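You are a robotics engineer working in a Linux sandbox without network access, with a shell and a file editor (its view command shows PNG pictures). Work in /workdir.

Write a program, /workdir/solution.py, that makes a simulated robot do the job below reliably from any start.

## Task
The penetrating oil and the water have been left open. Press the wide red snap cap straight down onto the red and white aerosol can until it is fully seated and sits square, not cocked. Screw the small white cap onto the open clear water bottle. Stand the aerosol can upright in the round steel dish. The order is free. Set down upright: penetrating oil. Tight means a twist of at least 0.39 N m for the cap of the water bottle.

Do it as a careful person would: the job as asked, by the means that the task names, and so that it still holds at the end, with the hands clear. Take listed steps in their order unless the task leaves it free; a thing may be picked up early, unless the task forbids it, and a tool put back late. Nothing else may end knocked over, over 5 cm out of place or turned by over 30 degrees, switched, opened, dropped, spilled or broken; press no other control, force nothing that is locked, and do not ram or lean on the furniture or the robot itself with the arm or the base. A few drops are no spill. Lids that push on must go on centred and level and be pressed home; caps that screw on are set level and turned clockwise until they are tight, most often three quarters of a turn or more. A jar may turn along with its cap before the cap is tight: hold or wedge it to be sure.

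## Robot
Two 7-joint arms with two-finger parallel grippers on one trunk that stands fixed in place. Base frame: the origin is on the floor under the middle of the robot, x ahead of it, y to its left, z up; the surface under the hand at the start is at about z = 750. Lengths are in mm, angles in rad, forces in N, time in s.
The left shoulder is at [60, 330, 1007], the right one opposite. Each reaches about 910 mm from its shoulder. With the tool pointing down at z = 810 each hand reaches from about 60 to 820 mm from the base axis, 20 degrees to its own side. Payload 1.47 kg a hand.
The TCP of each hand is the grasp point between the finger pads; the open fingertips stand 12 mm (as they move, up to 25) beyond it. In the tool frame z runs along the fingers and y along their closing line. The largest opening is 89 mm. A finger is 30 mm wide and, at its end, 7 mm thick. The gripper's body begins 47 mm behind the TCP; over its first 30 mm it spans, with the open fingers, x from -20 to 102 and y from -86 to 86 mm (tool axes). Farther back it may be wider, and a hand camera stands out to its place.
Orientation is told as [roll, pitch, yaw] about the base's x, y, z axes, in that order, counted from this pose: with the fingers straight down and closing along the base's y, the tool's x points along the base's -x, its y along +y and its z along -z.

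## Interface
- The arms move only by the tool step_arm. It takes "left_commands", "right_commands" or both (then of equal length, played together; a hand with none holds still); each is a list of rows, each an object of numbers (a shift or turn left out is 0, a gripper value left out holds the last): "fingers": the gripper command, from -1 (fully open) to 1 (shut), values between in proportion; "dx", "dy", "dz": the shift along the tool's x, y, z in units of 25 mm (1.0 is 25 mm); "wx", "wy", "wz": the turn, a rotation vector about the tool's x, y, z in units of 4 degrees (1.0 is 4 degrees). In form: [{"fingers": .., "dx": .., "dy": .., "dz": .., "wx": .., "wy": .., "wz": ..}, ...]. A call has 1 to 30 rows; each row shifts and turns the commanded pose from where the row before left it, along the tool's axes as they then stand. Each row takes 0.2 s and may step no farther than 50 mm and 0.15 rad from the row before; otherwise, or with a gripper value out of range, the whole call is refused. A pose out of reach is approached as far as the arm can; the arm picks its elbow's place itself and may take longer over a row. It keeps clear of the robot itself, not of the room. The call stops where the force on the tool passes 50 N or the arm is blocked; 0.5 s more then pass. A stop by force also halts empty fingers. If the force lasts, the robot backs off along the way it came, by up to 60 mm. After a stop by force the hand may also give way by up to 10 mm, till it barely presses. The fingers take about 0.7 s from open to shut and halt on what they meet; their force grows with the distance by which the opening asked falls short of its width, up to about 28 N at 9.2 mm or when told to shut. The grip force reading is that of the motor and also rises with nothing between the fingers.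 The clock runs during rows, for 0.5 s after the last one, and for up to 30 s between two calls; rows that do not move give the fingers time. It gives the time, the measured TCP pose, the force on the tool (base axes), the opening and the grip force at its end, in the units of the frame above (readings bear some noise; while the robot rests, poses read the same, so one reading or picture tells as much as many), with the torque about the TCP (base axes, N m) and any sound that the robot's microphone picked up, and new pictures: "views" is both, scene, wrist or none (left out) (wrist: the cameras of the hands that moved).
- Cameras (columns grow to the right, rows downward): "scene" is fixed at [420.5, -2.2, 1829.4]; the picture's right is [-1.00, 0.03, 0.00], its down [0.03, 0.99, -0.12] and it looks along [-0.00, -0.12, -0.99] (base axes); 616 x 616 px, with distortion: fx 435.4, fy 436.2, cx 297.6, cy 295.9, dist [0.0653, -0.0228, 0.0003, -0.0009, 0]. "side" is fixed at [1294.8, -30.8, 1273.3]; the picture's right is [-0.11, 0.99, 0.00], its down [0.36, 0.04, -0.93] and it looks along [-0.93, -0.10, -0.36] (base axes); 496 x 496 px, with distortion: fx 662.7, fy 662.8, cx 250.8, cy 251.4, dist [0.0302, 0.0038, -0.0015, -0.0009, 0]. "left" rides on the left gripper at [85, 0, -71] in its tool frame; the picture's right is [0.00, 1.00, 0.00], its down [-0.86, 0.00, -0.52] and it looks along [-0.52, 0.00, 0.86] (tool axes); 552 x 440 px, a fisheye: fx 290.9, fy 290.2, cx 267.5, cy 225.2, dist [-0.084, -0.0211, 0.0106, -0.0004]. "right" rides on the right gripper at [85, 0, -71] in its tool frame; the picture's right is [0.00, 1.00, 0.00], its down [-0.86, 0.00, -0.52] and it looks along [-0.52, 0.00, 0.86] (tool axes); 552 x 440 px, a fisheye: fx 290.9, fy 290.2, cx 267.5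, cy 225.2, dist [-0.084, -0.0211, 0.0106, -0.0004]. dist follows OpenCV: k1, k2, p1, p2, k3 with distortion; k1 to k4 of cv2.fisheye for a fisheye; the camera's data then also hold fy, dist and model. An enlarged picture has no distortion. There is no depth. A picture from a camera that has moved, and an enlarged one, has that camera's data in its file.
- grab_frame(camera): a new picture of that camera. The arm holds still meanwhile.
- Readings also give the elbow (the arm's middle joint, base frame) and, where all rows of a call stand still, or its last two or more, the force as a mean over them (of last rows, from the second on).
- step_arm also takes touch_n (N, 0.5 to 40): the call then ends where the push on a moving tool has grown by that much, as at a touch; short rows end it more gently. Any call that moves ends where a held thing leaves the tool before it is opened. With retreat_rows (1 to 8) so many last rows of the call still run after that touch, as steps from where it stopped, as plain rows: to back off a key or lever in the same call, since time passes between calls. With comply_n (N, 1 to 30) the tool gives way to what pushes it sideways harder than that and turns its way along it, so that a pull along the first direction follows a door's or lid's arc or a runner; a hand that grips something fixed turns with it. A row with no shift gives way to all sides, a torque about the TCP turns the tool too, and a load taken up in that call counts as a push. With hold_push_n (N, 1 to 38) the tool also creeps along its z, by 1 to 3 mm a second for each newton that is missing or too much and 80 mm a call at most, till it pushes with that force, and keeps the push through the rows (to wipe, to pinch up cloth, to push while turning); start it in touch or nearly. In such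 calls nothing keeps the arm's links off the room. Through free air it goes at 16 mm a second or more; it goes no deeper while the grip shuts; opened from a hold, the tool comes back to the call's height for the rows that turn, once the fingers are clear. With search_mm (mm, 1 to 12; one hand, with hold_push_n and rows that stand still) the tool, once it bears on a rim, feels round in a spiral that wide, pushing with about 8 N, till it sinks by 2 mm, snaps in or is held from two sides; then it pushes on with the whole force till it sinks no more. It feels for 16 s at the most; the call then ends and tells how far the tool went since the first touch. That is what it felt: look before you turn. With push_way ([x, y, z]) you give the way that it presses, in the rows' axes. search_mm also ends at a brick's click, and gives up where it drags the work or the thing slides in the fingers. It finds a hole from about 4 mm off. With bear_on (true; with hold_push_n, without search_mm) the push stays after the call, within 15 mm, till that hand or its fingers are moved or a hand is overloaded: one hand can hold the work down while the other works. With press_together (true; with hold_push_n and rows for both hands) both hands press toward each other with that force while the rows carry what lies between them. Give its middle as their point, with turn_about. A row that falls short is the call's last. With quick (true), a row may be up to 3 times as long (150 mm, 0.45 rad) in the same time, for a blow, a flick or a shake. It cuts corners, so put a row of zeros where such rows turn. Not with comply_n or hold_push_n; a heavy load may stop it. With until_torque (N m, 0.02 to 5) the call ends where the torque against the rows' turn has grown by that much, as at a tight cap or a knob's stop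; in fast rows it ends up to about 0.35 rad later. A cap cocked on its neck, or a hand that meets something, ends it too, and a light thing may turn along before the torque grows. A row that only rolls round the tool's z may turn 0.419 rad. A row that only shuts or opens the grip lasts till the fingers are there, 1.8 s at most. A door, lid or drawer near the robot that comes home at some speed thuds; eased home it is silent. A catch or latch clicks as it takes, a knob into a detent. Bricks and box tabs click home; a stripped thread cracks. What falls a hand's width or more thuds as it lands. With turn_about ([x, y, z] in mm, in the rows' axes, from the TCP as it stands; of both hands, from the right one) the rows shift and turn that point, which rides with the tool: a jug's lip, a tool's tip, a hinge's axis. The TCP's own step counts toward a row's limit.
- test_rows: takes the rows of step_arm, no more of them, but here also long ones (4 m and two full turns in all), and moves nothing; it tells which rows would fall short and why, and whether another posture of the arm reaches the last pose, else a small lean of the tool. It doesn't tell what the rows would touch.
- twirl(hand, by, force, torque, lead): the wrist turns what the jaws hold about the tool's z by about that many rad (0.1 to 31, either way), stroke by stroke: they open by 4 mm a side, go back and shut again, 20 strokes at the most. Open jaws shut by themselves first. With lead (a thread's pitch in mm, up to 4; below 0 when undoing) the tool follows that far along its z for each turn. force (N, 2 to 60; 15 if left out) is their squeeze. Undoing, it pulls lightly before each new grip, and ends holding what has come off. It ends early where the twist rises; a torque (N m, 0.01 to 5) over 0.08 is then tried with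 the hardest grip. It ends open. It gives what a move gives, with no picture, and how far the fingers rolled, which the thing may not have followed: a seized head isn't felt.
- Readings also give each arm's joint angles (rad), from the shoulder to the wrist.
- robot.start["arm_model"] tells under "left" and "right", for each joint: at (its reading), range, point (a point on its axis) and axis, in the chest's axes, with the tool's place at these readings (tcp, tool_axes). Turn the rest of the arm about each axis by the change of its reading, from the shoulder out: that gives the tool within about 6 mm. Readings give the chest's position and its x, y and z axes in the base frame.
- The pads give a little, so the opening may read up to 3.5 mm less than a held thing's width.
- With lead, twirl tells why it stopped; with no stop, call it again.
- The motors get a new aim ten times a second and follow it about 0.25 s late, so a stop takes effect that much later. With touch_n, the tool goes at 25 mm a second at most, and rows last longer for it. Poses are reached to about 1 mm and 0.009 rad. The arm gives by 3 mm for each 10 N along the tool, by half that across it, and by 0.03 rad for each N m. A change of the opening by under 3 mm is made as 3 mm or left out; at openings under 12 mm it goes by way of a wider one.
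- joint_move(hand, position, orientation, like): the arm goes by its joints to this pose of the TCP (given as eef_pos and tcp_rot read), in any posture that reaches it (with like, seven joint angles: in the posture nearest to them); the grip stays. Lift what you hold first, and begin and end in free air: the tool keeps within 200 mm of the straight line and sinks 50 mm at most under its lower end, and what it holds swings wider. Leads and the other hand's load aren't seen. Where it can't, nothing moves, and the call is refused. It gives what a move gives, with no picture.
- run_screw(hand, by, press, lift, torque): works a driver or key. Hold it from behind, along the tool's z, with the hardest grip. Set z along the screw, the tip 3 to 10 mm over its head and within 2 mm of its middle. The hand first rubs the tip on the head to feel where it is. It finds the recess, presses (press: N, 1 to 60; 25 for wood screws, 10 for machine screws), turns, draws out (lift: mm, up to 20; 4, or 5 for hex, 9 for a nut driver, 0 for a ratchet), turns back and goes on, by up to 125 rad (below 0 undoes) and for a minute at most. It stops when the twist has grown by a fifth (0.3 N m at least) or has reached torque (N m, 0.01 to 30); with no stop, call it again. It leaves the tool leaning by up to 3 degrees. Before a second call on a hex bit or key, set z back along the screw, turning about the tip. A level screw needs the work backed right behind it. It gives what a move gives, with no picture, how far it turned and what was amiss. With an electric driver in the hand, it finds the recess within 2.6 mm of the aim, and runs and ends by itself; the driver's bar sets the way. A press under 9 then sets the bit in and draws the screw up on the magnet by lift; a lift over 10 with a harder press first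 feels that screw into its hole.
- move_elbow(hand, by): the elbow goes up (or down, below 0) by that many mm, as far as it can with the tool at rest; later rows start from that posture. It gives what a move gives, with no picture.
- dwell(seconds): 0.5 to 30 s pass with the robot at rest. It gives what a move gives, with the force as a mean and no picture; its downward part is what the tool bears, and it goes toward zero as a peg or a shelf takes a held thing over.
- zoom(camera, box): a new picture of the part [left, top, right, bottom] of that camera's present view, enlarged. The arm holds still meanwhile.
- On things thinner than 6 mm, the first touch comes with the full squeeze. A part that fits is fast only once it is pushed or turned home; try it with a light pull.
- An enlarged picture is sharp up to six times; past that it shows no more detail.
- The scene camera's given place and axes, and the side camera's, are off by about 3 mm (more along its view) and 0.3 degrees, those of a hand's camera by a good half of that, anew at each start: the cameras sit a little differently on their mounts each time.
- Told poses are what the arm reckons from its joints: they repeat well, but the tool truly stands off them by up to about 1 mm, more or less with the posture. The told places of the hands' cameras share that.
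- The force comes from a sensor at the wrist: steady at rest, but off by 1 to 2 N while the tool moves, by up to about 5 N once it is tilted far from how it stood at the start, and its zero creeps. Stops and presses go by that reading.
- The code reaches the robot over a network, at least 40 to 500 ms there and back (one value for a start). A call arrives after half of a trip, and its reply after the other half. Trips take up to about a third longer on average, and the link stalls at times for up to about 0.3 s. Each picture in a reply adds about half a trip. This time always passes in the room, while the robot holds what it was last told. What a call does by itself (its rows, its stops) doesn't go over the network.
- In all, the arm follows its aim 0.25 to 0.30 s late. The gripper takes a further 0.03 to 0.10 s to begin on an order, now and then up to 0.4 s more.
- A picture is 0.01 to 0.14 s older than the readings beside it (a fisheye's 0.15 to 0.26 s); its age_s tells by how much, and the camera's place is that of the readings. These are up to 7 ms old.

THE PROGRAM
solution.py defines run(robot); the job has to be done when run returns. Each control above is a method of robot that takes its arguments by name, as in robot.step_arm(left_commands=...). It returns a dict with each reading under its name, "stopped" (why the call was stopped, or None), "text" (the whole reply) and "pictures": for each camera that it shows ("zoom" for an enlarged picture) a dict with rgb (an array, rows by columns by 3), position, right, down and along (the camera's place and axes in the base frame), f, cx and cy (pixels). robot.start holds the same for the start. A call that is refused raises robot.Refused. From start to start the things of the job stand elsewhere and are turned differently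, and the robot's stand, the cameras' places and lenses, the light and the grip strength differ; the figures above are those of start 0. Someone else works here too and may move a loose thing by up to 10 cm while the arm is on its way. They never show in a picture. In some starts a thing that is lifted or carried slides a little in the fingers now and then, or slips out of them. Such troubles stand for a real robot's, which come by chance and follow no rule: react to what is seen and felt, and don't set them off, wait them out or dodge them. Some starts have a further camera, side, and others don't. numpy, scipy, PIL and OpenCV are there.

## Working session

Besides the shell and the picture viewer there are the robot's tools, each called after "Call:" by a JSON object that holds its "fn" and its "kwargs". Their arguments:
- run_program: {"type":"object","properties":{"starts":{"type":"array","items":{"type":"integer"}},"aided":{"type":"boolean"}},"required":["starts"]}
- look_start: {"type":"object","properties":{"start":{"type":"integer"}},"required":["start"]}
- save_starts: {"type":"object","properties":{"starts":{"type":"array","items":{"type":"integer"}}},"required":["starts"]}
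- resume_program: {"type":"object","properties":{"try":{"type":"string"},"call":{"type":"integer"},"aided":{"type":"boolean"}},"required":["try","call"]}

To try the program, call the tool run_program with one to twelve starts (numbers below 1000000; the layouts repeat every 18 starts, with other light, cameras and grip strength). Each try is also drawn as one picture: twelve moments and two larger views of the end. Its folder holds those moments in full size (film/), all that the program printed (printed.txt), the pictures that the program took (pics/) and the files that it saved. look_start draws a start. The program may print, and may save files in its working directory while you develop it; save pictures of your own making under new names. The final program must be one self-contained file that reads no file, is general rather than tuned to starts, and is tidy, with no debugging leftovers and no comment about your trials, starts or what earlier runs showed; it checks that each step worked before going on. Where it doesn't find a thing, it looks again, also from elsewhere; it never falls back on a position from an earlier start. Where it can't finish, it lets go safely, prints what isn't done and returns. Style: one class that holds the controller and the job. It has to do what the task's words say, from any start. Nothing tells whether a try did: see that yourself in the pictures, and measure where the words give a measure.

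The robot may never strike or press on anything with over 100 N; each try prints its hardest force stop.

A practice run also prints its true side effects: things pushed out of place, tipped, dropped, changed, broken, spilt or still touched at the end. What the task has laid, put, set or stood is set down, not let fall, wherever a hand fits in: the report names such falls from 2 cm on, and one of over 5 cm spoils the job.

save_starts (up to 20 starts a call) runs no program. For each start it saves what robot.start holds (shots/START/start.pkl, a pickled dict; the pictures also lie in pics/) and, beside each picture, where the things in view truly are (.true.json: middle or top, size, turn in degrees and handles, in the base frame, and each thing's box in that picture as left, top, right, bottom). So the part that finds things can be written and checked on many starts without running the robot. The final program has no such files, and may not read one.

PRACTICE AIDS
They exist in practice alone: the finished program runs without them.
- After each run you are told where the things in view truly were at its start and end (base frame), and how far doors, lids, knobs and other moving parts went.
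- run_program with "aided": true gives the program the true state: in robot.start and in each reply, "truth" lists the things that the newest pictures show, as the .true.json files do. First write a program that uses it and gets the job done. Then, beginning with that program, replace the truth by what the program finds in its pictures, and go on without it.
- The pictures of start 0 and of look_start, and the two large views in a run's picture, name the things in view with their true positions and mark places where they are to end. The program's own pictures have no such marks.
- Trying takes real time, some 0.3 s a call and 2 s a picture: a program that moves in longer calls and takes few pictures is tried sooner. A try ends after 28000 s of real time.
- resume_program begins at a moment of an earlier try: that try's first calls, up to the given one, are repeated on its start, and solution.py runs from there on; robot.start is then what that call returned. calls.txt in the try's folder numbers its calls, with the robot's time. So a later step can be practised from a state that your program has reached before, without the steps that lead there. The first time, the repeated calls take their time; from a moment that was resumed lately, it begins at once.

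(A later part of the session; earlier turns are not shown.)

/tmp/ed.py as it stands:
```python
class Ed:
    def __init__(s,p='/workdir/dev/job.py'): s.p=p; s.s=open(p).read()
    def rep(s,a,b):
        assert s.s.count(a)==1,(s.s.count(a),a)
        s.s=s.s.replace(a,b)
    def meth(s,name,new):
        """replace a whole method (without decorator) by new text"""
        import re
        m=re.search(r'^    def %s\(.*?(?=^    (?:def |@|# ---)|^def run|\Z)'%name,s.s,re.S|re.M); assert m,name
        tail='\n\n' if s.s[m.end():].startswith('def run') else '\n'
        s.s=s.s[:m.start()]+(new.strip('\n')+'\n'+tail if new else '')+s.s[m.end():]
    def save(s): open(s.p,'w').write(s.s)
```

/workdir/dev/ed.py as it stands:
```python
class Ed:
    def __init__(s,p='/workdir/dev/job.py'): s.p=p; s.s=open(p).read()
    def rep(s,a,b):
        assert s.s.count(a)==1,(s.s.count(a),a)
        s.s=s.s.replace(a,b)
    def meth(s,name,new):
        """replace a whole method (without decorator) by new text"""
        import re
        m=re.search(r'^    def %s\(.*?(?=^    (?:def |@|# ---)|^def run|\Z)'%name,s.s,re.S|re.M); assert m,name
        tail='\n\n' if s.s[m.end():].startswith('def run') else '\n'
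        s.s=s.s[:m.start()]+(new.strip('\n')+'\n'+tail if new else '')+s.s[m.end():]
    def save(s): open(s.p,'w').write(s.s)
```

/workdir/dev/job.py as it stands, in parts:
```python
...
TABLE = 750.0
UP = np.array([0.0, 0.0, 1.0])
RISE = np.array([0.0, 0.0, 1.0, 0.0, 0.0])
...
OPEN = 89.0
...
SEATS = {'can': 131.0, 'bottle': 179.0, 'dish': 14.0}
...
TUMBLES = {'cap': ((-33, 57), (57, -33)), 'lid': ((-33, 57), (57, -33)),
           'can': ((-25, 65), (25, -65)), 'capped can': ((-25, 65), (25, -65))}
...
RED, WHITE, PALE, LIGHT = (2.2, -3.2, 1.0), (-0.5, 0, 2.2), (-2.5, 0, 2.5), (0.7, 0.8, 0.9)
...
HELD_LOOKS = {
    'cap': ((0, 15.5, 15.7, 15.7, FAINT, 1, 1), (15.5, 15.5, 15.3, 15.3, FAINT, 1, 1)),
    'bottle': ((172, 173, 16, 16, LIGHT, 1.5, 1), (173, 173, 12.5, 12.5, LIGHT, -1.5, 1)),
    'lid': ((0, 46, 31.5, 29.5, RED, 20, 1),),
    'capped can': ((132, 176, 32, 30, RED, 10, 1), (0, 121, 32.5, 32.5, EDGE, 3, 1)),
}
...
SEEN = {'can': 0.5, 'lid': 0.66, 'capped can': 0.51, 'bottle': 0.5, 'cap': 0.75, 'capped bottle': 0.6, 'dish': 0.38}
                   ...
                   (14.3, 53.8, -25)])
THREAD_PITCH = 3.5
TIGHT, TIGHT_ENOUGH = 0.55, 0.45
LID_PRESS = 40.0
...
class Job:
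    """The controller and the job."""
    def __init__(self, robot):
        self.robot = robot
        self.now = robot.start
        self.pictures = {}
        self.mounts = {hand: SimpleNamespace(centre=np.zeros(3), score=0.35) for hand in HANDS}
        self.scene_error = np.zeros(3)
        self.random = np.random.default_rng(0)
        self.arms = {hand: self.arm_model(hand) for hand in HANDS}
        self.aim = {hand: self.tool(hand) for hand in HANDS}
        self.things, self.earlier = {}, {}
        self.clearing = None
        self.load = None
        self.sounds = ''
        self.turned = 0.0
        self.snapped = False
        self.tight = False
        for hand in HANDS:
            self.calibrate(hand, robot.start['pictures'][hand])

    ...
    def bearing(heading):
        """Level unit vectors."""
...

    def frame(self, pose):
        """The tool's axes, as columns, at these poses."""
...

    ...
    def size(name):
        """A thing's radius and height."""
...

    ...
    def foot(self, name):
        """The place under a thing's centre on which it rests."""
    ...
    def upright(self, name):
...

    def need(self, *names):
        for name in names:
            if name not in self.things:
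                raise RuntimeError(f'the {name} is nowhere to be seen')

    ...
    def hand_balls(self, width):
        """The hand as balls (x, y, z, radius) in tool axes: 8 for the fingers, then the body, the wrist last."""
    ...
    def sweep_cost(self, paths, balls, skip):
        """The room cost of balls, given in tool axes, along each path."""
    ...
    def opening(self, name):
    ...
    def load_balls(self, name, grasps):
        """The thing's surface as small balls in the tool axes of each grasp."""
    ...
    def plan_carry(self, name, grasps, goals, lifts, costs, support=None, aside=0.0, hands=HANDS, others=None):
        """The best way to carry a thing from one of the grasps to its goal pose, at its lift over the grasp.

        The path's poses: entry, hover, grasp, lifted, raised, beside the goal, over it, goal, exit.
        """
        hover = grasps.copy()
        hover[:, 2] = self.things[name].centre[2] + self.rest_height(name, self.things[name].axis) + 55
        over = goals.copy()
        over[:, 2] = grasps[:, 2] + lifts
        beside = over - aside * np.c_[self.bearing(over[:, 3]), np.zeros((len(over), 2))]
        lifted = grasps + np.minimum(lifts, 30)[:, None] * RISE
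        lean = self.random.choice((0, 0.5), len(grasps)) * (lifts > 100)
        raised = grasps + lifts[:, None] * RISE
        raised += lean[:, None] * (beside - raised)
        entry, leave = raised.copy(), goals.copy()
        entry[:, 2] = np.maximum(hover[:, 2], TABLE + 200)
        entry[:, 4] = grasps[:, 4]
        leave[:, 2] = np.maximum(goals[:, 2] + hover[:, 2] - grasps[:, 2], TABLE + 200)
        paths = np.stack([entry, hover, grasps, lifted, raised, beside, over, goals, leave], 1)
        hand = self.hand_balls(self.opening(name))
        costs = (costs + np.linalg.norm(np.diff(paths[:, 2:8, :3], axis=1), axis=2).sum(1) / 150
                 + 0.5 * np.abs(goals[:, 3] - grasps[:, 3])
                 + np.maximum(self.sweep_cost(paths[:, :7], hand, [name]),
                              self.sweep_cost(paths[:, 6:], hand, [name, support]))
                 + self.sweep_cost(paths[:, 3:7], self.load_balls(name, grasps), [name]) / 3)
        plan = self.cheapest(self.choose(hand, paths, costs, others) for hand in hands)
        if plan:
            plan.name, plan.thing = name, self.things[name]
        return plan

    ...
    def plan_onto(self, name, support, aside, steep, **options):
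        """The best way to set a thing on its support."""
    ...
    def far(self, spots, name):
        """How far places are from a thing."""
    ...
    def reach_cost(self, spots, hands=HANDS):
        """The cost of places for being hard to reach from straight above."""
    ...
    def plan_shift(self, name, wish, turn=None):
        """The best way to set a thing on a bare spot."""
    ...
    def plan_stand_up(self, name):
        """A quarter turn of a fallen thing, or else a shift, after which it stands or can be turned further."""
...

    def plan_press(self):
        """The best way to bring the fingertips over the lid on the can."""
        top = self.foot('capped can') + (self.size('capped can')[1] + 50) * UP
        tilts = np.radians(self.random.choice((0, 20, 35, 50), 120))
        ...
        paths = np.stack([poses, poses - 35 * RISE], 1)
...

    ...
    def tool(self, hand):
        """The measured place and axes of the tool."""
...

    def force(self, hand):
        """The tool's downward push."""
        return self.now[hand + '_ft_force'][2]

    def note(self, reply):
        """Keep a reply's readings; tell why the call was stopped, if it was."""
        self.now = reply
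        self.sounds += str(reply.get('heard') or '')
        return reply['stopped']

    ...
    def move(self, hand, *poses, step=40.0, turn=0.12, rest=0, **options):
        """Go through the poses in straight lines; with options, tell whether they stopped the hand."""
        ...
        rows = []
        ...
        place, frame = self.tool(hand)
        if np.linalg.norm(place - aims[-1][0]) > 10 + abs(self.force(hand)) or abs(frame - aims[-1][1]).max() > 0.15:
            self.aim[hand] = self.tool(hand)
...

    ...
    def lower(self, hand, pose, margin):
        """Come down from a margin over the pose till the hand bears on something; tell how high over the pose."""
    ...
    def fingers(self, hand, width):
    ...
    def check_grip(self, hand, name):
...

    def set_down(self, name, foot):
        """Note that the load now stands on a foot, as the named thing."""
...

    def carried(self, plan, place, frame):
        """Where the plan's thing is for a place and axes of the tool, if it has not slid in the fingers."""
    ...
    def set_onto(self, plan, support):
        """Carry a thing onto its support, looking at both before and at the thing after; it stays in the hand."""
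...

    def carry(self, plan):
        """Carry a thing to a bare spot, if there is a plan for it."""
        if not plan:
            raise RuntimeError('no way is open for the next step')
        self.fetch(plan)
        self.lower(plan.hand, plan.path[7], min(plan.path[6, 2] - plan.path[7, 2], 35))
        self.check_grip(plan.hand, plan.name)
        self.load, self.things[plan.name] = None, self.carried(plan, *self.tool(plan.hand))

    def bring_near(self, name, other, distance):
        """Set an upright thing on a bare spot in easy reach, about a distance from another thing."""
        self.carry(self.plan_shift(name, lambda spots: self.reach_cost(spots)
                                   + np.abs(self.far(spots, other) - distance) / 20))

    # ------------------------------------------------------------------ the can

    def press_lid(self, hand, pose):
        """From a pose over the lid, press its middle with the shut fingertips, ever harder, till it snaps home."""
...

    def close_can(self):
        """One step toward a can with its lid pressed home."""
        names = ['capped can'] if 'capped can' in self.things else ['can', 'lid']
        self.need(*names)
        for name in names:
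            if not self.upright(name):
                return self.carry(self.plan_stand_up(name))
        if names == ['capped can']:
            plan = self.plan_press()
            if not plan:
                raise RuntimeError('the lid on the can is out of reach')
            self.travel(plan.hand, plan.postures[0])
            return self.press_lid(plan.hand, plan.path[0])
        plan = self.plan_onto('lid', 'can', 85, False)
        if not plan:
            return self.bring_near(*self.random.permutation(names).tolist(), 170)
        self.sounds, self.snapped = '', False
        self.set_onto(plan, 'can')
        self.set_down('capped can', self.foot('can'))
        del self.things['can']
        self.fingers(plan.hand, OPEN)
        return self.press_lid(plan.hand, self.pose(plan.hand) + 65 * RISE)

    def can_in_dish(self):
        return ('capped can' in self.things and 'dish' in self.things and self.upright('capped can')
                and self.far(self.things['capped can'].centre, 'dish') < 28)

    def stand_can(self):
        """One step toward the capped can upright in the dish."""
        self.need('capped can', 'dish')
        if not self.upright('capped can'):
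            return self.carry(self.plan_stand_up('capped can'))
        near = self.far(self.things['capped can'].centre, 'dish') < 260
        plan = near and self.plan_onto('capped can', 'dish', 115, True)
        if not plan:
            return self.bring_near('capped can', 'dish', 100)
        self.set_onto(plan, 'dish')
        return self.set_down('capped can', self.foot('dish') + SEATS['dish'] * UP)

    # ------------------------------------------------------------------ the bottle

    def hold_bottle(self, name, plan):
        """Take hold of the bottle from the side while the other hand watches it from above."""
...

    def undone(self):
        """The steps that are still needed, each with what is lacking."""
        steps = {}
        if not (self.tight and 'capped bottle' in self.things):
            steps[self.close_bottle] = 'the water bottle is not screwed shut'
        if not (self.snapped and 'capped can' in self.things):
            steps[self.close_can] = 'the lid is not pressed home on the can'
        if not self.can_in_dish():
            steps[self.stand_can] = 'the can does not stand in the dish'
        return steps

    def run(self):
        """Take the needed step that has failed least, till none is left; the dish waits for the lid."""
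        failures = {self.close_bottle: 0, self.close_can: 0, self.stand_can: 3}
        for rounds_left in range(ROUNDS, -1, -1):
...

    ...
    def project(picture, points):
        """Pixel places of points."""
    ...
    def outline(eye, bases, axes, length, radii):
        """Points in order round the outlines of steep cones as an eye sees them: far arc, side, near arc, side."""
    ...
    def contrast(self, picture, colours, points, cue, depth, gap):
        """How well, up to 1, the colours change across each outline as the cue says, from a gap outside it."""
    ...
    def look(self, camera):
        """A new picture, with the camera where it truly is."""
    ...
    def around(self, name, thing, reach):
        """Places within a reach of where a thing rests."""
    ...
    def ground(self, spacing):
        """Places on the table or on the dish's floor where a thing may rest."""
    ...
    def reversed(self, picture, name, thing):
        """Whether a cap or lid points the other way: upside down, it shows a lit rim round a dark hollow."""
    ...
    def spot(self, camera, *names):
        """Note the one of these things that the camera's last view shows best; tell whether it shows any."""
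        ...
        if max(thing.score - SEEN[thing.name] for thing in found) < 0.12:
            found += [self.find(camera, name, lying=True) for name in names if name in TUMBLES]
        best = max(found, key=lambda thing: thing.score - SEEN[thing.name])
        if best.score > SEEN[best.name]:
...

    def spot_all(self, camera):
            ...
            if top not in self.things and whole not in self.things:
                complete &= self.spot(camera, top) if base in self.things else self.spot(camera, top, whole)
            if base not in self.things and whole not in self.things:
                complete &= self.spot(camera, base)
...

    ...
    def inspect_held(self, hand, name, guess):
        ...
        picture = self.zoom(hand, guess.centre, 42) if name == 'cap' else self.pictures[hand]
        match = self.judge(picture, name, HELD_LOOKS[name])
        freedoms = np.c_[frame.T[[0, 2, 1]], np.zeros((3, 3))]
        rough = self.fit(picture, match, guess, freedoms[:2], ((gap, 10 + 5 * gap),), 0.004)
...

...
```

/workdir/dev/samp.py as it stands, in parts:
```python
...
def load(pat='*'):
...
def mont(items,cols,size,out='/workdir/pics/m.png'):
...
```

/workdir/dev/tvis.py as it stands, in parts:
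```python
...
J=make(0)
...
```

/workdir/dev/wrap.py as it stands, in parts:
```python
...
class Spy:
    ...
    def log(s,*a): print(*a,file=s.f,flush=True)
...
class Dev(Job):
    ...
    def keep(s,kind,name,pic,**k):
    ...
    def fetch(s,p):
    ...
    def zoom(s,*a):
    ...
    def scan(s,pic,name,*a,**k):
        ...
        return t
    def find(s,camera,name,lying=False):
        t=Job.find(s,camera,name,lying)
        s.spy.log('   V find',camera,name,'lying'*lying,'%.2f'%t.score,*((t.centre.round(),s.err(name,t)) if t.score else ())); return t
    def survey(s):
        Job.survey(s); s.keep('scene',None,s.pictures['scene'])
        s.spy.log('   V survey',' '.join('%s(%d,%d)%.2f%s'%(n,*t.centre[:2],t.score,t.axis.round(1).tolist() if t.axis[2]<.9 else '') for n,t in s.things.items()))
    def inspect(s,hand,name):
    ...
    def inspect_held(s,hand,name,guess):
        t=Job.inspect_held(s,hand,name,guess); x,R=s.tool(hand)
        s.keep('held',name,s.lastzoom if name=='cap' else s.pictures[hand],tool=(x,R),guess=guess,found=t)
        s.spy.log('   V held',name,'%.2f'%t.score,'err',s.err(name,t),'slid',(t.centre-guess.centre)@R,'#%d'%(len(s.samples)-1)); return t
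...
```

```bash
cd /workdir
for s in 225 226 228; do echo == $s; awk '/close_can\/fingers/{f=1} f' runs/023_start$s/log.txt | grep "V find scene \(lid\|capped can\|can\)\|V survey\|~ lid\|~ can\|!!" | sed 's/  */ /g; s/dish([^ ]* capped bottle([^ ]*//' | cut -c1-90 | awk '/~ lid/{l=$0;next} /~ can/{c=$0;next} /V find scene lid 0/{print l, c} {print}' | head -24; done; cat dev/theld2.py dev/samp.py
```

```text
== 225
!! the right hand was stopped in row 3 (right hand): the arm was blocked; the commanded po
 ~ lid [756, -128, 902] 29 95 
 V find scene lid 0.41 [ 788. -155. 773.] [32.2, -27.2, -129.2]
 V find scene capped can 0.42 [ 769. -130. 838.] [31.9, -10.4, 7.0]
 V find scene lid lying 0.41 [ 784. -148. 783.] [27.9, -20.2, -119.0]
 V find scene capped can lying 0.36 [ 731. -106. 783.] [-5.9, 13.6, -48.0]
 V find scene can 0.39 [ 733. -110. 830.] [-3.5, 9.6, -0.5]
 V find scene can lying 0.42 [ 822. -168. 782.] [84.9, -47.9, -48.5]
 V survey 
!! the can is nowhere to be seen
 ~ lid [756, -128, 902] 29 95 
 V find scene lid 0.41 [ 789. -155. 773.] [32.6, -27.3, -129.2]
 V find scene capped can 0.42 [ 769. -130. 838.] [31.5, -10.3, 7.0]
 V find scene lid lying 0.41 [ 784. -148. 783.] [27.7, -20.2, -119.0]
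 V find scene capped can lying 0.38 [ 727. -113. 783.] [-9.9, 7.3, -48.0]
 V find scene can 0.38 [ 734. -111. 830.] [-2.6, 9.1, -0.5]
 V find scene can lying 0.42 [244. 4. 782.] [-492.8, 124.4, -48.5]
 V survey 
!! the can is nowhere to be seen
 ~ lid [756, -128, 902] 29 95 
 V find scene lid 0.41 [ 788. -155. 773.] [32.2, -27.2, -129.2]
 V find scene capped can 0.39 [ 777. -133. 838.] [40.1, -12.7, 7.0]
 V find scene lid lying 0.41 [ 784. -149. 783.] [28.0, -20.6, -119.0]
 V find scene capped can lying 0.36 [ 731. -106. 783.] [-6.1, 13.8, -48.0]
== 226
!! the right hand was stopped in row 3 (right hand): the arm was blocked; the commanded po
 ~ lid [728, -146, 904] 9 -59  ~ can [719, -145, 831] 0 -133
 V find scene lid 0.43 [ 738. -150. 773.] [10.4, -4.3, -131.2]
 V find scene capped can 0.57 [ 745. -151. 838.] [26.0, -6.2, 7.0]
 V find scene lid lying 0.47 [ 790. -175. 783.] [61.7, -29.3, -121.0]
 V find scene capped can lying 0.36 [ 741. -179. 783.] [21.5, -33.8, -48.0]
 V survey  capped can(744,-151)0.57
!! the right hand was stopped in row 3 (right hand): the arm was blocked; the commanded po
 ~ lid [729, -145, 904] 10 -56  ~ can [719, -146, 831] 0 -133
 V find scene lid 0.44 [ 722. -144. 773.] [-7.4, 0.5, -131.2]
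 V find scene capped can 0.54 [ 730. -143. 838.] [10.7, 3.3, 7.0]
 V find scene lid lying 0.47 [ 774. -168. 783.] [44.6, -22.8, -121.0]
 V find scene capped can lying 0.43 [ 731. -149. 783.] [11.6, -3.0, -48.0]
 V survey  capped can(729,-142)0.54
!! the right hand was stopped in row 3 (right hand): the arm was blocked; the commanded po
 ~ lid [731, -143, 904] 14 -58  ~ can [719, -145, 831] 0 -133
 V find scene lid 0.43 [ 722. -145. 773.] [-9.4, -1.8, -131.2]
 V find scene capped can 0.49 [ 732. -143. 838.] [12.8, 2.0, 7.0]
 V find scene lid lying 0.48 [ 775. -173. 783.] [43.7, -29.8, -121.0]
 V find scene capped can lying 0.37 [ 730. -156. 783.] [11.0, -11.3, -48.0]
 V find scene can 0.44 [ 723. -145. 830.] [3.9, -0.2, -0.5]
 V find scene can lying 0.46 [656. 352. 782.] [-63.2, 497.3, -48.5]
 V survey  can(801,504)0.52[0.0, -1.0, 0.0]
!! the lid is nowhere to be seen
== 228
!! the right hand was stopped in row 3 (right hand): the arm was blocked; the commanded po
 ~ lid [795, -16, 904] 13 -53 
 V find scene lid 0.38 [855. -31. 773.] [59.6, -14.8, -131.2]
 V find scene capped can 0.51 [808. -13. 838.] [24.3, 6.4, 7.0]
 V find scene lid lying 0.49 [848. -23. 783.] [52.8, -7.1, -121.0]
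 V find scene capped can lying 0.35 [913. -24. 783.] [129.3, -5.1, -48.0]
 V survey  capped can(808,-12)0.51
!! the right hand was stopped in row 3 (right hand): the arm was blocked; the commanded po
 ~ lid [796, -18, 904] 14 -55 
 V find scene lid 0.39 [847. -35. 773.] [50.8, -16.9, -131.2]
 V find scene capped can 0.50 [800. -16. 838.] [15.8, 2.5, 7.0]
 V find scene lid lying 0.50 [840. -27. 783.] [43.6, -9.1, -121.0]
 V find scene capped can lying 0.39 [773. -15. 783.] [-10.8, 4.1, -48.0]
 V find scene can 0.44 [790. -20. 830.] [6.0, -0.7, -0.5]
 V find scene can lying 0.39 [ 792. -427. 782.] [8.1, -408.0, -48.5]
 V survey  can(961,-290)0.54
!! the lid is nowhere to be seen
 ~ lid [796, -18, 904] 14 -55 
 V find scene lid 0.39 [847. -35. 773.] [51.1, -17.3, -131.2]
 V find scene capped can 0.50 [800. -16. 838.] [15.8, 2.6, 7.0]
 V find scene lid lying 0.49 [840. -27. 783.] [43.8, -9.3, -121.0]
 V find scene capped can lying 0.38 [773. -15. 783.] [-11.0, 3.9, -48.0]
 V find scene can 0.44 [790. -20. 830.] [6.1, -0.7, -0.5]
 V find scene can lying 0.39 [ 792. -427. 782.] [8.2, -407.9, -48.5]
import sys; sys.path.insert(0,'/workdir/dev')
from tvis import *
import job
def held(s):
    s['pic']['position']=np.array(s['pic']['position'])
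    J.tool=lambda h:s['tool']; J.zoom=lambda *a:s['pic']; J.pictures={'left':s['pic']}
    return J.inspect_held('left',s['name'],s['guess'])
if __name__=='__main__':
  for s in load(sys.argv[1]):
    if s['kind']=='held' and 'found' in s and s['name'] in sys.argv[2:]:
        t=held(s); T=s['truth'][s['name'].split()[-1]]
        print(s['id'],s['name'],'%.2f'%t.score,'err',t.centre-T['centre'],'slid',(t.centre-s['guess'].centre)@s['tool'][1],T['tilt'])
import pickle,glob,cv2,numpy as np
def load(pat='*'):
    out=[]
    for f in sorted(glob.glob(f'/workdir/runs/{pat}/samples.pkl')):
        for i,s in enumerate(pickle.load(open(f,'rb'))): s['id']=f.split('/')[-2].replace('start','')+':%d'%i; out.append(s)
    return out
def mont(items,cols,size,out='/workdir/pics/m.png'):
    ims=[]
    for im,tag in items:
        h,w=im.shape[:2]; k=size/max(h,w); a=np.zeros((size,size,3),np.uint8); b=cv2.resize(np.ascontiguousarray(im),(int(w*k),int(h*k)),interpolation=cv2.INTER_AREA); a[:b.shape[0],:b.shape[1]]=b
        cv2.putText(a,tag,(2,12),0,0.4,(0,255,0),1); ims.append(a)
    while len(ims)%cols: ims.append(ims[0]*0)
    cv2.imwrite(out,np.vstack([np.hstack(ims[i:i+cols]) for i in range(0,len(ims),cols)])[...,::-1])
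if __name__=='__main__':
    S=[s for s in load('017_start150') if s['kind']!='scene']
    mont([(s['pic']['rgb'],s['kind']+' '+s['name']) for s in S],7,225)
```

```bash
cd /workdir; cat dev/tvis.py dev/show.py; python - <<'EOF'
import sys; sys.path.insert(0,'dev')
from tvis import *
from samp import *
items=[]
for pat in ('023_start225','023_start226','023_start228','020_start166'):
    S=load(pat); seen=set()
    for s in S:
        T=s['truth']
        if s['kind']=='scene' and T['lid']['centre'][2]>890 and T['lid']['tilt']>4:
            key=T['lid']['tilt']
            if key in seen: continue
            seen.add(key)
            p=J.project(s['pic'],np.array(T['lid']['centre'],float)).astype(int)
            items.append((cv2.resize(s['pic']['rgb'][p[1]-45:p[1]+45,p[0]-45:p[0]+45],None,fx=4,fy=4,interpolation=cv2.INTER_CUBIC),s['id']+' t%d'%key))
    for s in S:
        T=s['truth']
        if s['kind']=='zoom' and s['name']=='capped can' and T['lid']['centre'][2]>890 and T['lid']['tilt']>4 and ('z',T['lid']['tilt']) not in seen:
            seen.add(('z',T['lid']['tilt'])); items.append((s['pic']['rgb'],s['id']+' z t%d'%T['lid']['tilt']))
mont(items[:14],7,220); print(len(items))
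EOF
```

```text
import sys,time,glob
from tplan import *
from samp import load,mont
import cv2
J=make(0)
def draw(p,name,t,col=(0,255,0),im=None,looks=None):
    im=p['rgb'].copy() if im is None else im
    for lo,hi,r0,r1,*_ in looks or LOOKS[name]:
        pts=J.project(p,J.outline(np.array(p['position']),(t.centre+t.axis*(lo-J.size(name)[1]/2))[None],t.axis[None],hi-lo,(r0,r1)))[0]
        cv2.polylines(im,[(pts*16).astype(np.int32)],True,col,1,cv2.LINE_AA,4)
    return im
def grid(name,lo,hi,step,z=0):
    return np.stack(np.mgrid[lo[0]:hi[0]:step,lo[1]:hi[1]:step,0:1],-1).reshape(-1,3)+[0,0,TABLE+z+J.size(name)[1]/2]
def tru(s,name):
    t=s['truth'].get(name.split()[-1])
    if t is None or t['tilt']>5: return None
    return np.r_[t['centre'][:2],t['foot_top_z'][0]+J.size(name)[1]/2]
if __name__=='__main__':
    S=load(); res={}
    for s in S:
        if s['kind'] not in('hand','handzoom','scenezoom'): continue
        n=s['name']; c=tru(s,n)
        if c is None: continue
        g=grid(n,c-61,c+61,4.); g[:,2]=c[2]
        f=sorted(J.scan(s['pic'],n,g,[UP],4,5),key=lambda t:-t.score); e=f[0].centre-c
        other=[t.score for t in f if np.linalg.norm(t.centre-f[0].centre)>15]
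        res.setdefault((s['kind'],n),[]).append((np.hypot(*e[:2]),f[0].score,max(other+[0]),s['id']))
    for k,v in sorted(res.items()):
        a=np.array([x[:3] for x in v]); print(k,len(v),'err med %.1f max %.1f'%(np.median(a[:,0]),a[:,0].max()),'score min %.2f med %.2f'%(a[:,1].min(),np.median(a[:,1])),'false max %.2f'%a[:,2].max(),[(x[3],round(float(x[0]),1),round(float(x[1]),2)) for x in v if x[0]>(12 if 'scene' in k[0] else 4)][:6])
from tvis import *
import job
def show(pat,ids=None,f=None,cols=5,size=380):
    S=load(pat); it=[]
    for s in S:
        k=int(s['id'].split(':')[1])
        if (ids and k not in ids) or (f and not f(s)): continue
        t=s.get('found') or s.get('known'); im=s['pic']['rgb']
        if t is not None: im=draw(s['pic'],s['name'],t,looks=job.HELD_LOOKS[s['name']] if s['kind'] in('held','neck') else None)
        it.append((im,'%s %s %.2f'%(s['id'],s['name'],getattr(t,'score',0))))
    mont(it[:40],cols,size)
if __name__=='__main__': show(sys.argv[1],[int(v) for v in sys.argv[2:]],cols=min(5,len(sys.argv)-2))Traceback (most recent call last):
  File "<stdin>", line 9, in <module>
KeyError: 'lid'
```

View /workdir/pics/m.png

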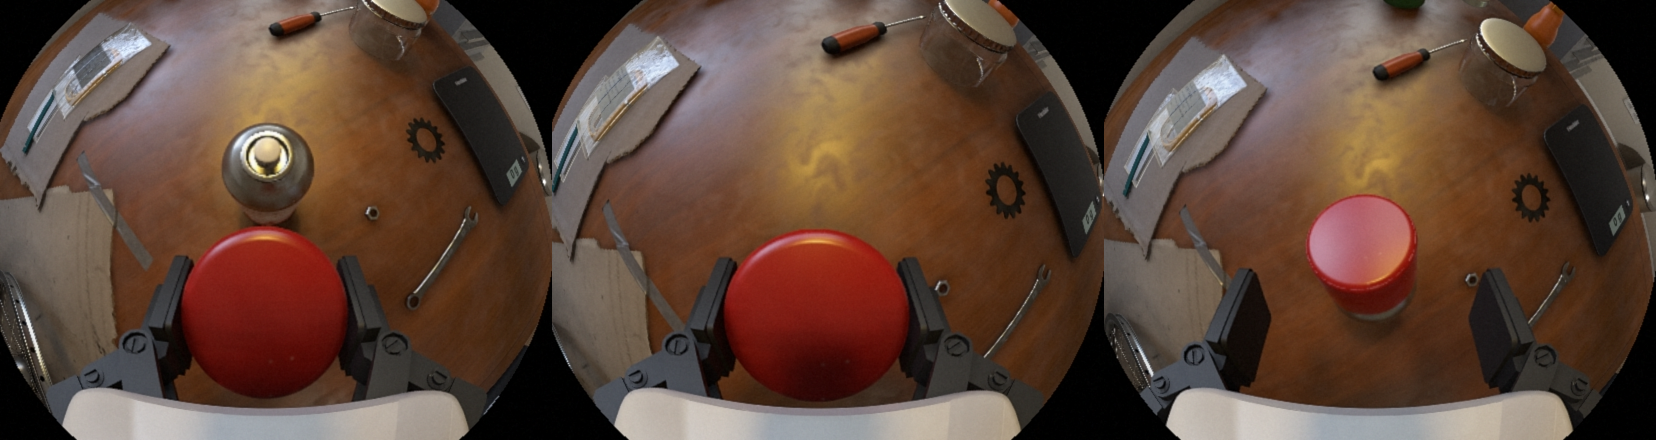

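```bash
cd /workdir; python - <<'EOF'
import sys; sys.path.insert(0,'dev')
from tvis import *
from samp import *
items=[]
for pat in ('023_start225','023_start226','023_start228','020_start166'):
    S=[s for s in load(pat) if 'lid' in s['truth']]; seen=set()
    for s in S:
        T=s['truth']
        if s['kind']=='scene' and T['lid']['centre'][2]>890 and T['lid']['tilt']>4:
            key=T['lid']['tilt']
            if key in seen: continue
            seen.add(key)
            p=J.project(s['pic'],np.array(T['lid']['centre'],float)).astype(int)
            items.append((cv2.resize(s['pic']['rgb'][p[1]-45:p[1]+45,p[0]-45:p[0]+45],None,fx=4,fy=4,interpolation=cv2.INTER_CUBIC),s['id']+' t%d'%key))
    for s in S:
        T=s['truth']
        if s['kind']=='zoom' and s['name']=='capped can' and T['lid']['centre'][2]>890 and T['lid']['tilt']>4 and ('z',T['lid']['tilt']) not in seen:
            seen.add(('z',T['lid']['tilt'])); items.append((s['pic']['rgb'],s['id']+' z t%d'%T['lid']['tilt']))
mont(items[:14],7,220); print(len(items))
EOF
```

```text
20
```

View /workdir/pics/m.png

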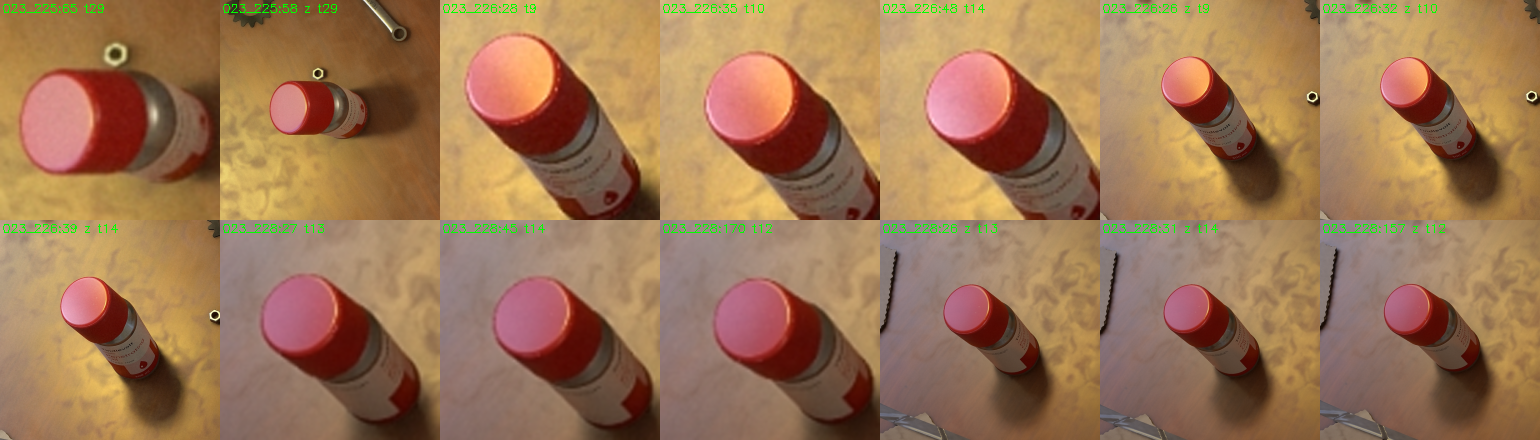

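```bash
cd /workdir; cp dev/job.py dev/job_v3.py; python - <<'EOF'
import sys; sys.path.insert(0,'dev')
from ed import Ed
e=Ed()
e.rep("        self.sounds = ''\n","")
e.rep("        self.sounds += str(reply.get('heard') or '')\n","        self.snapped |= 'snap' in str(reply.get('heard'))\n")
e.rep("> 10 + abs(self.force(hand)) or abs(frame - aims[-1][1]).max() > 0.15:","> 10 + 2 * abs(self.force(hand)[2]) or abs(frame - aims[-1][1]).max() > 0.15:")
e.meth('force','''
    def force(self, hand):
        """The force on the tool."""
        return np.array(self.now[hand + '_ft_force'])
''')
e.meth('plan_press','')
e.rep('''    def need(self, *names):''','''    def perched(self, name):
        """Whether a thing rests on top of the can."""
        return name in self.things and self.foot(name)[2] > TABLE + SEATS['can'] / 2

    def need(self, *names):''')
e.rep("""                 + np.maximum(self.sweep_cost(paths[:, :7], hand, [name]),
                              self.sweep_cost(paths[:, 6:], hand, [name, support]))
                 + self.sweep_cost(paths[:, 3:7], self.load_balls(name, grasps), [name]) / 3)
""","""                 + np.max([self.sweep_cost(paths[:, :5], hand, [name, base]),
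                           self.sweep_cost(paths[:, 4:7], hand, [name]),
                           self.sweep_cost(paths[:, 6:], hand, [name, support])], 0)
                 + self.sweep_cost(paths[:, 4 if base else 3:7], self.load_balls(name, grasps), [name]) / 3)
""")
e.rep("""        hand = self.hand_balls(self.opening(name))
""","""        hand, base = self.hand_balls(self.opening(name)), 'can' if self.perched(name) else None
""")
e.meth('carry','''
    def carry(self, plan):
        """Carry a thing to a bare spot, if there is a plan for it; tell how high over the spot it came to rest."""
        if not plan:
            raise RuntimeError('no way is open for the next step')
        self.fetch(plan)
        height = self.lower(plan.hand, plan.path[7], plan.path[6, 2] - plan.path[7, 2])
        self.check_grip(plan.hand, plan.name)
        self.load, self.things[plan.name] = None, self.carried(plan, *self.tool(plan.hand))
        return height
''')
e.meth('bring_near','''
    def bring_near(self, name, other, distance):
        """Set an upright thing on a bare spot in easy reach, about a distance from another thing."""
        return self.carry(self.plan_shift(name, lambda spots: self.reach_cost(spots)
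                                          + np.abs(self.far(spots, other) - distance) / 20))
''')
e.meth('press_lid','''
    def press(self, hand):
        """Push straight down, ever harder, till the lid has snapped home or the fingers slide on it; then ease off."""
        touch, idle = self.tool(hand)[0], self.force(hand)
        for _ in range(18):
            home, drift, push = self.snapped, self.tool(hand)[0] - touch, self.force(hand) - idle
            deeper = self.pose(hand) + np.r_[0.25 * push[:2] - 0.5 * drift[:2], -2.5, 0, 0]
            if push[2] > LID_PRESS or drift[2] < -11 or self.move(hand, deeper, rest=2, touch_n=15) or home:
                break
        self.move(hand, np.r_[self.tool(hand)[0] + UP, self.pose(hand)[3:]], rest=2)

    def press_with_fingertips(self, hand):
        """Let go of the lid on the can and, if it stays square, press its middle with the shut fingers."""
        self.fingers(hand, OPEN)
        pose = self.pose(hand) + 72 * RISE
        self.move(hand, pose, rest=1)
        found = self.inspect(hand, 'capped can')
        if self.far(found.centre, 'capped can') > 9:
            raise RuntimeError('the lid sits cocked on the can')
        self.fingers(hand, 0)
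        fingertip = np.array([-14 if pose[4] > 0.05 else 14 if pose[4] < -0.05 else 0, 0, self.fingertip(0)])
        pose[:3] = found.centre + self.size('capped can')[1] / 2 * UP - self.frame(pose) @ fingertip
        if abs(self.lower(hand, pose, 12)) < 8:
            self.press(hand)
        self.move(hand, pose + 25 * RISE, step=8)
''')
e.meth('close_can','''
    def close_can(self):
        """One step toward a can with its lid pressed home."""
        self.need('can', 'lid')
        if self.perched('lid'):
            # A lid that is home after all takes the can along, and so comes to rest high over the table.
            self.snapped = self.bring_near('lid', 'can', 170) > SEATS['can'] / 2
            return
        for name in ('can', 'lid'):
            if not self.upright(name):
                self.carry(self.plan_stand_up(name))
                return
        plan = self.plan_onto('lid', 'can', 85, False)
        if not plan:
            self.bring_near(*self.random.permutation(('can', 'lid')).tolist(), 170)
            return
        self.snapped = False
        self.set_onto(plan, 'can')
        self.set_down('capped can', self.foot('can'))
        del self.things['can']
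        self.press(plan.hand)
        if not self.snapped:
            self.press_with_fingertips(plan.hand)
        if not self.snapped:
            raise RuntimeError('the lid has not snapped home')
''')
e.meth('stand_can','''
    def stand_can(self):
        """One step toward the capped can upright in the dish."""
        self.need('dish')
        if not self.upright('capped can'):
            self.carry(self.plan_stand_up('capped can'))
            return
        near = self.far(self.things['capped can'].centre, 'dish') < 260
        plan = near and self.plan_onto('capped can', 'dish', 115, True)
        if not plan:
            self.bring_near('capped can', 'dish', 100)
            return
        self.set_onto(plan, 'dish')
        self.set_down('capped can', self.foot('dish') + SEATS['dish'] * UP)
''')
e.meth('undone','''
    def undone(self):
        """The steps that are needed next, each with what is lacking."""
        steps = {}
        if not (self.tight and 'capped bottle' in self.things):
            steps[self.close_bottle] = 'the water bottle is not screwed shut'
        if 'capped can' not in self.things:
            steps[self.close_can] = 'the lid is not pressed home on the can, and the can is not in the dish'
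        elif not self.can_in_dish():
            steps[self.stand_can] = 'the can does not stand in the dish'
        return steps
''')
e.rep('''till none is left; the dish waits for the lid."""
        failures = {self.close_bottle: 0, self.close_can: 0, self.stand_can: 3}''','''till none is left."""
        failures = dict.fromkeys((self.close_bottle, self.close_can, self.stand_can), 0)''')
e.meth('judge','''
    def judge(self, picture, name, looks, shape=np.eye(3)):
        """A function that scores poses of a thing, squeezed to a shape, by its looks in the picture."""
        def match(colours, centres, axes, gap):
            total = 0
            for low, high, *radii, cue, depth, weight in looks:
                bases = centres + axes * (low - self.size(name)[1] / 2)
                points = self.outline(picture['position'], bases, axes, high - low, radii) - centres[:, None]
                total += weight * self.contrast(picture, colours, centres[:, None] + points @ shape, cue, depth, gap)
            return total / sum(look[-1] for look in looks)
        return match
''')
e.rep('''        match = self.judge(picture, name, HELD_LOOKS[name])
        freedoms = np.c_''','''        squeeze = max(1 - self.now[hand + '_width'] / (2 * self.size(name)[0]), 0)
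        match = self.judge(picture, name, HELD_LOOKS[name], np.eye(3) - squeeze * np.outer(frame[:, 1], frame[:, 1]))
        freedoms = np.c_''')
e.meth('find','''
    def find(self, camera, name, leans=(), seat=0.0):
        """The best match for a thing anywhere in the camera's last view, checked in an enlarged picture.

        The thing stands upright, or leans any way by one of the angles, on a seat that high over the table.
        """
        radius, height = self.size(name)
        gap = radius / 4 if leans else 4.0
        axes = [np.cos(lean) * UP + np.sin(lean) * way for lean in leans
                for way in self.bearing(np.linspace(0, 2 * np.pi, int(20 * np.sin(lean)) + 1, endpoint=False))] or [UP]
        best = SimpleNamespace(score=0.0)
        for guess in self.scan(self.pictures[camera], name, self.ground(gap) + seat * UP, axes, gap, 5)[:3]:
            if guess.score > max(0.5 * SEEN[name], best.score - 0.25):
                picture = self.zoom(camera, guess.centre, radius + height / 2 + 25)
                for found in self.scan(picture, name, self.around(name, guess, 8), axes, 3.0, 1):
                    if name in ('cap', 'lid') and not seat and self.reversed(picture, name, found):
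                        found.axis = -found.axis
                    best = max(best, found, key=lambda thing: thing.score)
        best.name = name
        return best
''')
e.rep('''            found += [self.find(camera, name, lying=True) for name in names if name in TUMBLES]
''','''            found += [self.find(camera, name, (np.pi / 2,)) for name in names if name in TUMBLES]
            if names == ('lid',):
                found.append(self.find(camera, 'lid', (0, 0.25, 0.5), SEATS['can']))
''')
e.rep('''                complete &= self.spot(camera, top) if base in self.things else self.spot(camera, top, whole)
''','''                apart = base in self.things or (top == 'lid' and not self.snapped)
                complete &= self.spot(camera, top) if apart else self.spot(camera, top, whole)
            if self.perched(top):
                dome = self.things[top].centre - DOME_TO_LID * self.things[top].axis
                self.stand(base, np.r_[dome[:2], TABLE])
''')
e.meth('set_down','''
    def stand(self, name, foot):
        self.things[name] = SimpleNamespace(centre=foot + self.size(name)[1] / 2 * UP, axis=UP)

    def set_down(self, name, foot):
        """Note that the load now stands on a foot, as the named thing."""
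        self.load = None
        self.stand(name, foot)
''')
e.rep("THREAD_PITCH = 3.5\n","# From the middle of the can's dome, round which a loose lid can roll, to the lid's centre.\nDOME_TO_LID = 37.0\nTHREAD_PITCH = 3.5\n")
e.save()
w=Ed('/workdir/dev/wrap.py')
w.rep('''    def find(s,camera,name,lying=False):
        t=Job.find(s,camera,name,lying)
        s.spy.log('   V find',camera,name,'lying'*lying,''','''    def find(s,camera,name,leans=(),seat=0.):
        t=Job.find(s,camera,name,leans,seat)
        s.spy.log('   V find',camera,name,'perched' if seat else 'lying' if leans else '',''')
w.rep("' '.join('%s(%d,%d)%.2f%s'%(n,*t.centre[:2],t.score,","' '.join('%s(%d,%d)%.2f%s'%(n,*t.centre[:2],getattr(t,'score',0),")
w.rep("s.keep('held',name,s.lastzoom if name=='cap' else s.pictures[hand],","s.keep('held',name,s.lastzoom if name=='cap' else s.pictures[hand],width=s.now[hand+'_width'],")
w.save()
EOF
cat > dev/theld3.py <<'EOF'
import sys; sys.path.insert(0,'/workdir/dev')
from tvis import *
import job
def held(s,name):
    s['pic']['position']=np.array(s['pic']['position'])
    J.tool=lambda h:s['tool']; J.zoom=lambda *a:s['pic']; J.pictures={'left':s['pic']}
    z=s['truth'][name.split()[-1]]['centre'][2]
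    J.now=dict(J.now,left_width=s.get('width',{'lid':59.2 if z>930 else 65.5,'cap':31.5,'capped can':65.2}[name]))
    return J.inspect_held('left',name,s['guess'])
S=[s for s in load('02[0-3]*') if s['kind']=='held' and 'found' in s and s['name']=='lid' and s['truth']['lid']['tilt']<3]
for radii in ((31.5,29.5),(32.5,31),(33,31),(33,32),(33.5,32)):
    job.HELD_LOOKS['lid']=((0,46,*radii,RED,20,1),); R={0:[],1:[]}
    for s in S:
        t=held(s,'lid'); T=s['truth']['lid']; e=t.centre-T['centre']; a=s['tool'][1][:,1]; b=np.cross(a,UP)
        R[int(T['centre'][2]<930)].append((e@b,e@a,e[2],t.score))
    for k,v in R.items(): v=np.array(v); print(radii,k,len(v),'mean',v.mean(0),'sd',v.std(0),'max',abs(v).max(0)[:3])
EOF
python dev/theld3.py
```

```text
(31.5, 29.5) 0 24 mean [-1.25  0.1   5.2   0.88] sd [2.   0.8  4.56 0.09] max [ 5.33  1.92 14.22]
(31.5, 29.5) 1 21 mean [-1.63  0.19  5.03  0.92] sd [1.92 0.92 1.76 0.03] max [4.92 2.74 7.54]
(32.5, 31) 0 24 mean [-0.35  0.2   1.29  0.87] sd [1.68 0.79 4.06 0.1 ] max [ 3.78  1.92 10.16]
(32.5, 31) 1 21 mean [-0.75  0.2   0.37  0.92] sd [1.44 0.85 1.33 0.03] max [3.7  2.38 2.93]
(33, 31) 0 24 mean [-0.06  0.04  1.05  0.87] sd [1.96 0.89 4.3  0.1 ] max [ 3.78  2.11 10.16]
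(33, 31) 1 21 mean [-0.72  0.2   0.37  0.92] sd [1.45 0.85 1.38 0.03] max [3.49 2.38 3.25]
(33, 32) 0 24 mean [ 0.46  0.27 -1.23  0.87] sd [1.68 0.82 4.34 0.1 ] max [3.56 1.92 8.48]
(33, 32) 1 21 mean [-0.17  0.2  -2.55  0.92] sd [1.19 0.9  1.13 0.03] max [2.67 2.38 4.88]
(33.5, 32) 0 24 mean [ 0.58  0.24 -1.3   0.87] sd [1.79 0.81 4.38 0.1 ] max [3.56 1.92 8.48]
(33.5, 32) 1 21 mean [-0.16  0.21 -2.5   0.92] sd [1.21 0.88 1.16 0.03] max [2.74 2.38 4.96]
```

```bash
cd /workdir; python - <<'EOF'
import sys,re,glob; sys.path.insert(0,'/workdir/dev')
from tvis import *
import job
W={}
for f in glob.glob('runs/02[0-3]*/log.txt'):
    w=None
    for l in open(f):
        m=re.search(r' w ([0-9.]+) ',l)
        if m: w=float(m.group(1))
        m=re.search(r'V held .*#(\d+)',l)
        if m: W[f.split('/')[1].replace('start','')+':'+m.group(1)]=w
def held(s,name):
    s['pic']['position']=np.array(s['pic']['position'])
    J.tool=lambda h:s['tool']; J.zoom=lambda *a:s['pic']; J.pictures={'left':s['pic']}
    J.now=dict(J.now,left_width=W[s['id']])
    return J.inspect_held('left',name,s['guess'])
A=[s for s in load('02[0-3]*') if s['kind']=='held' and 'found' in s and s['id'] in W]
S=[s for s in A if s['name']=='lid' and s['truth']['lid']['tilt']<3]
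for radii in ((32.5,31),(33,31.3)):
    job.HELD_LOOKS['lid']=((0,46,*radii,RED,20,1),); R={0:[],1:[]}
    for s in S:
        t=held(s,'lid'); T=s['truth']['lid']; e=t.centre-T['centre']; a=s['tool'][1][:,1]; b=np.cross(a,UP)
        R[int(T['centre'][2]<930)].append((e@b,e@a,e[2],t.score))
        if radii[0]==33 and abs(e).max()>3.5: print(s['id'],W[s['id']],e,t.score,T['centre'])
    for k,v in R.items(): v=np.array(v); print(radii,k,len(v),'mean',v.mean(0),'sd',v.std(0),'max',abs(v).max(0)[:3])
for n in ('cap','capped can'):
    R=[]
    for s in A:
        if s['name']==n:
            t=held(s,n); R.append(np.r_[t.centre-s['found'].centre,t.score-s['found'].score])
    R=np.array(R); print(n,len(R),R.mean(0),abs(R).max(0))
EOF
```

```text
(32.5, 31) 0 24 mean [-0.48  0.1   0.11  0.9 ] sd [1.58 0.83 1.94 0.08] max [3.69 1.92 6.42]
(32.5, 31) 1 21 mean [-0.8   0.19  0.44  0.92] sd [1.46 0.86 1.49 0.03] max [3.7  2.38 3.05]
020_163:30 57.9 [-0.11 -3.54 -5.94] 0.59981346 [578.0, -37.0, 958.0]
023_220:14 58.4 [-1.52  0.42 -4.61] 0.8660921 [514.0, -1.0, 953.0]
023_225:53 59.7 [ 3.58 -0.45 -0.03] 0.92778337 [657.0, -92.0, 953.0]
023_231:18 58.4 [ 3.57 -0.9  -0.17] 0.89869237 [741.0, -140.0, 955.0]
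(33, 31.3) 0 24 mean [-0.23  0.1  -0.77  0.9 ] sd [1.57 0.93 1.73 0.08] max [3.55 2.11 5.94]
(33, 31.3) 1 21 mean [-0.57  0.22 -0.28  0.92] sd [1.36 0.86 1.52 0.03] max [3.27 2.38 3.36]
cap 36 [ 0.16 -0.19  0.22  0.01] [3.   3.14 2.61 0.04]
capped can 26 [-0.19  0.13  0.36 -0.01] [1.49 2.17 4.11 0.02]
```

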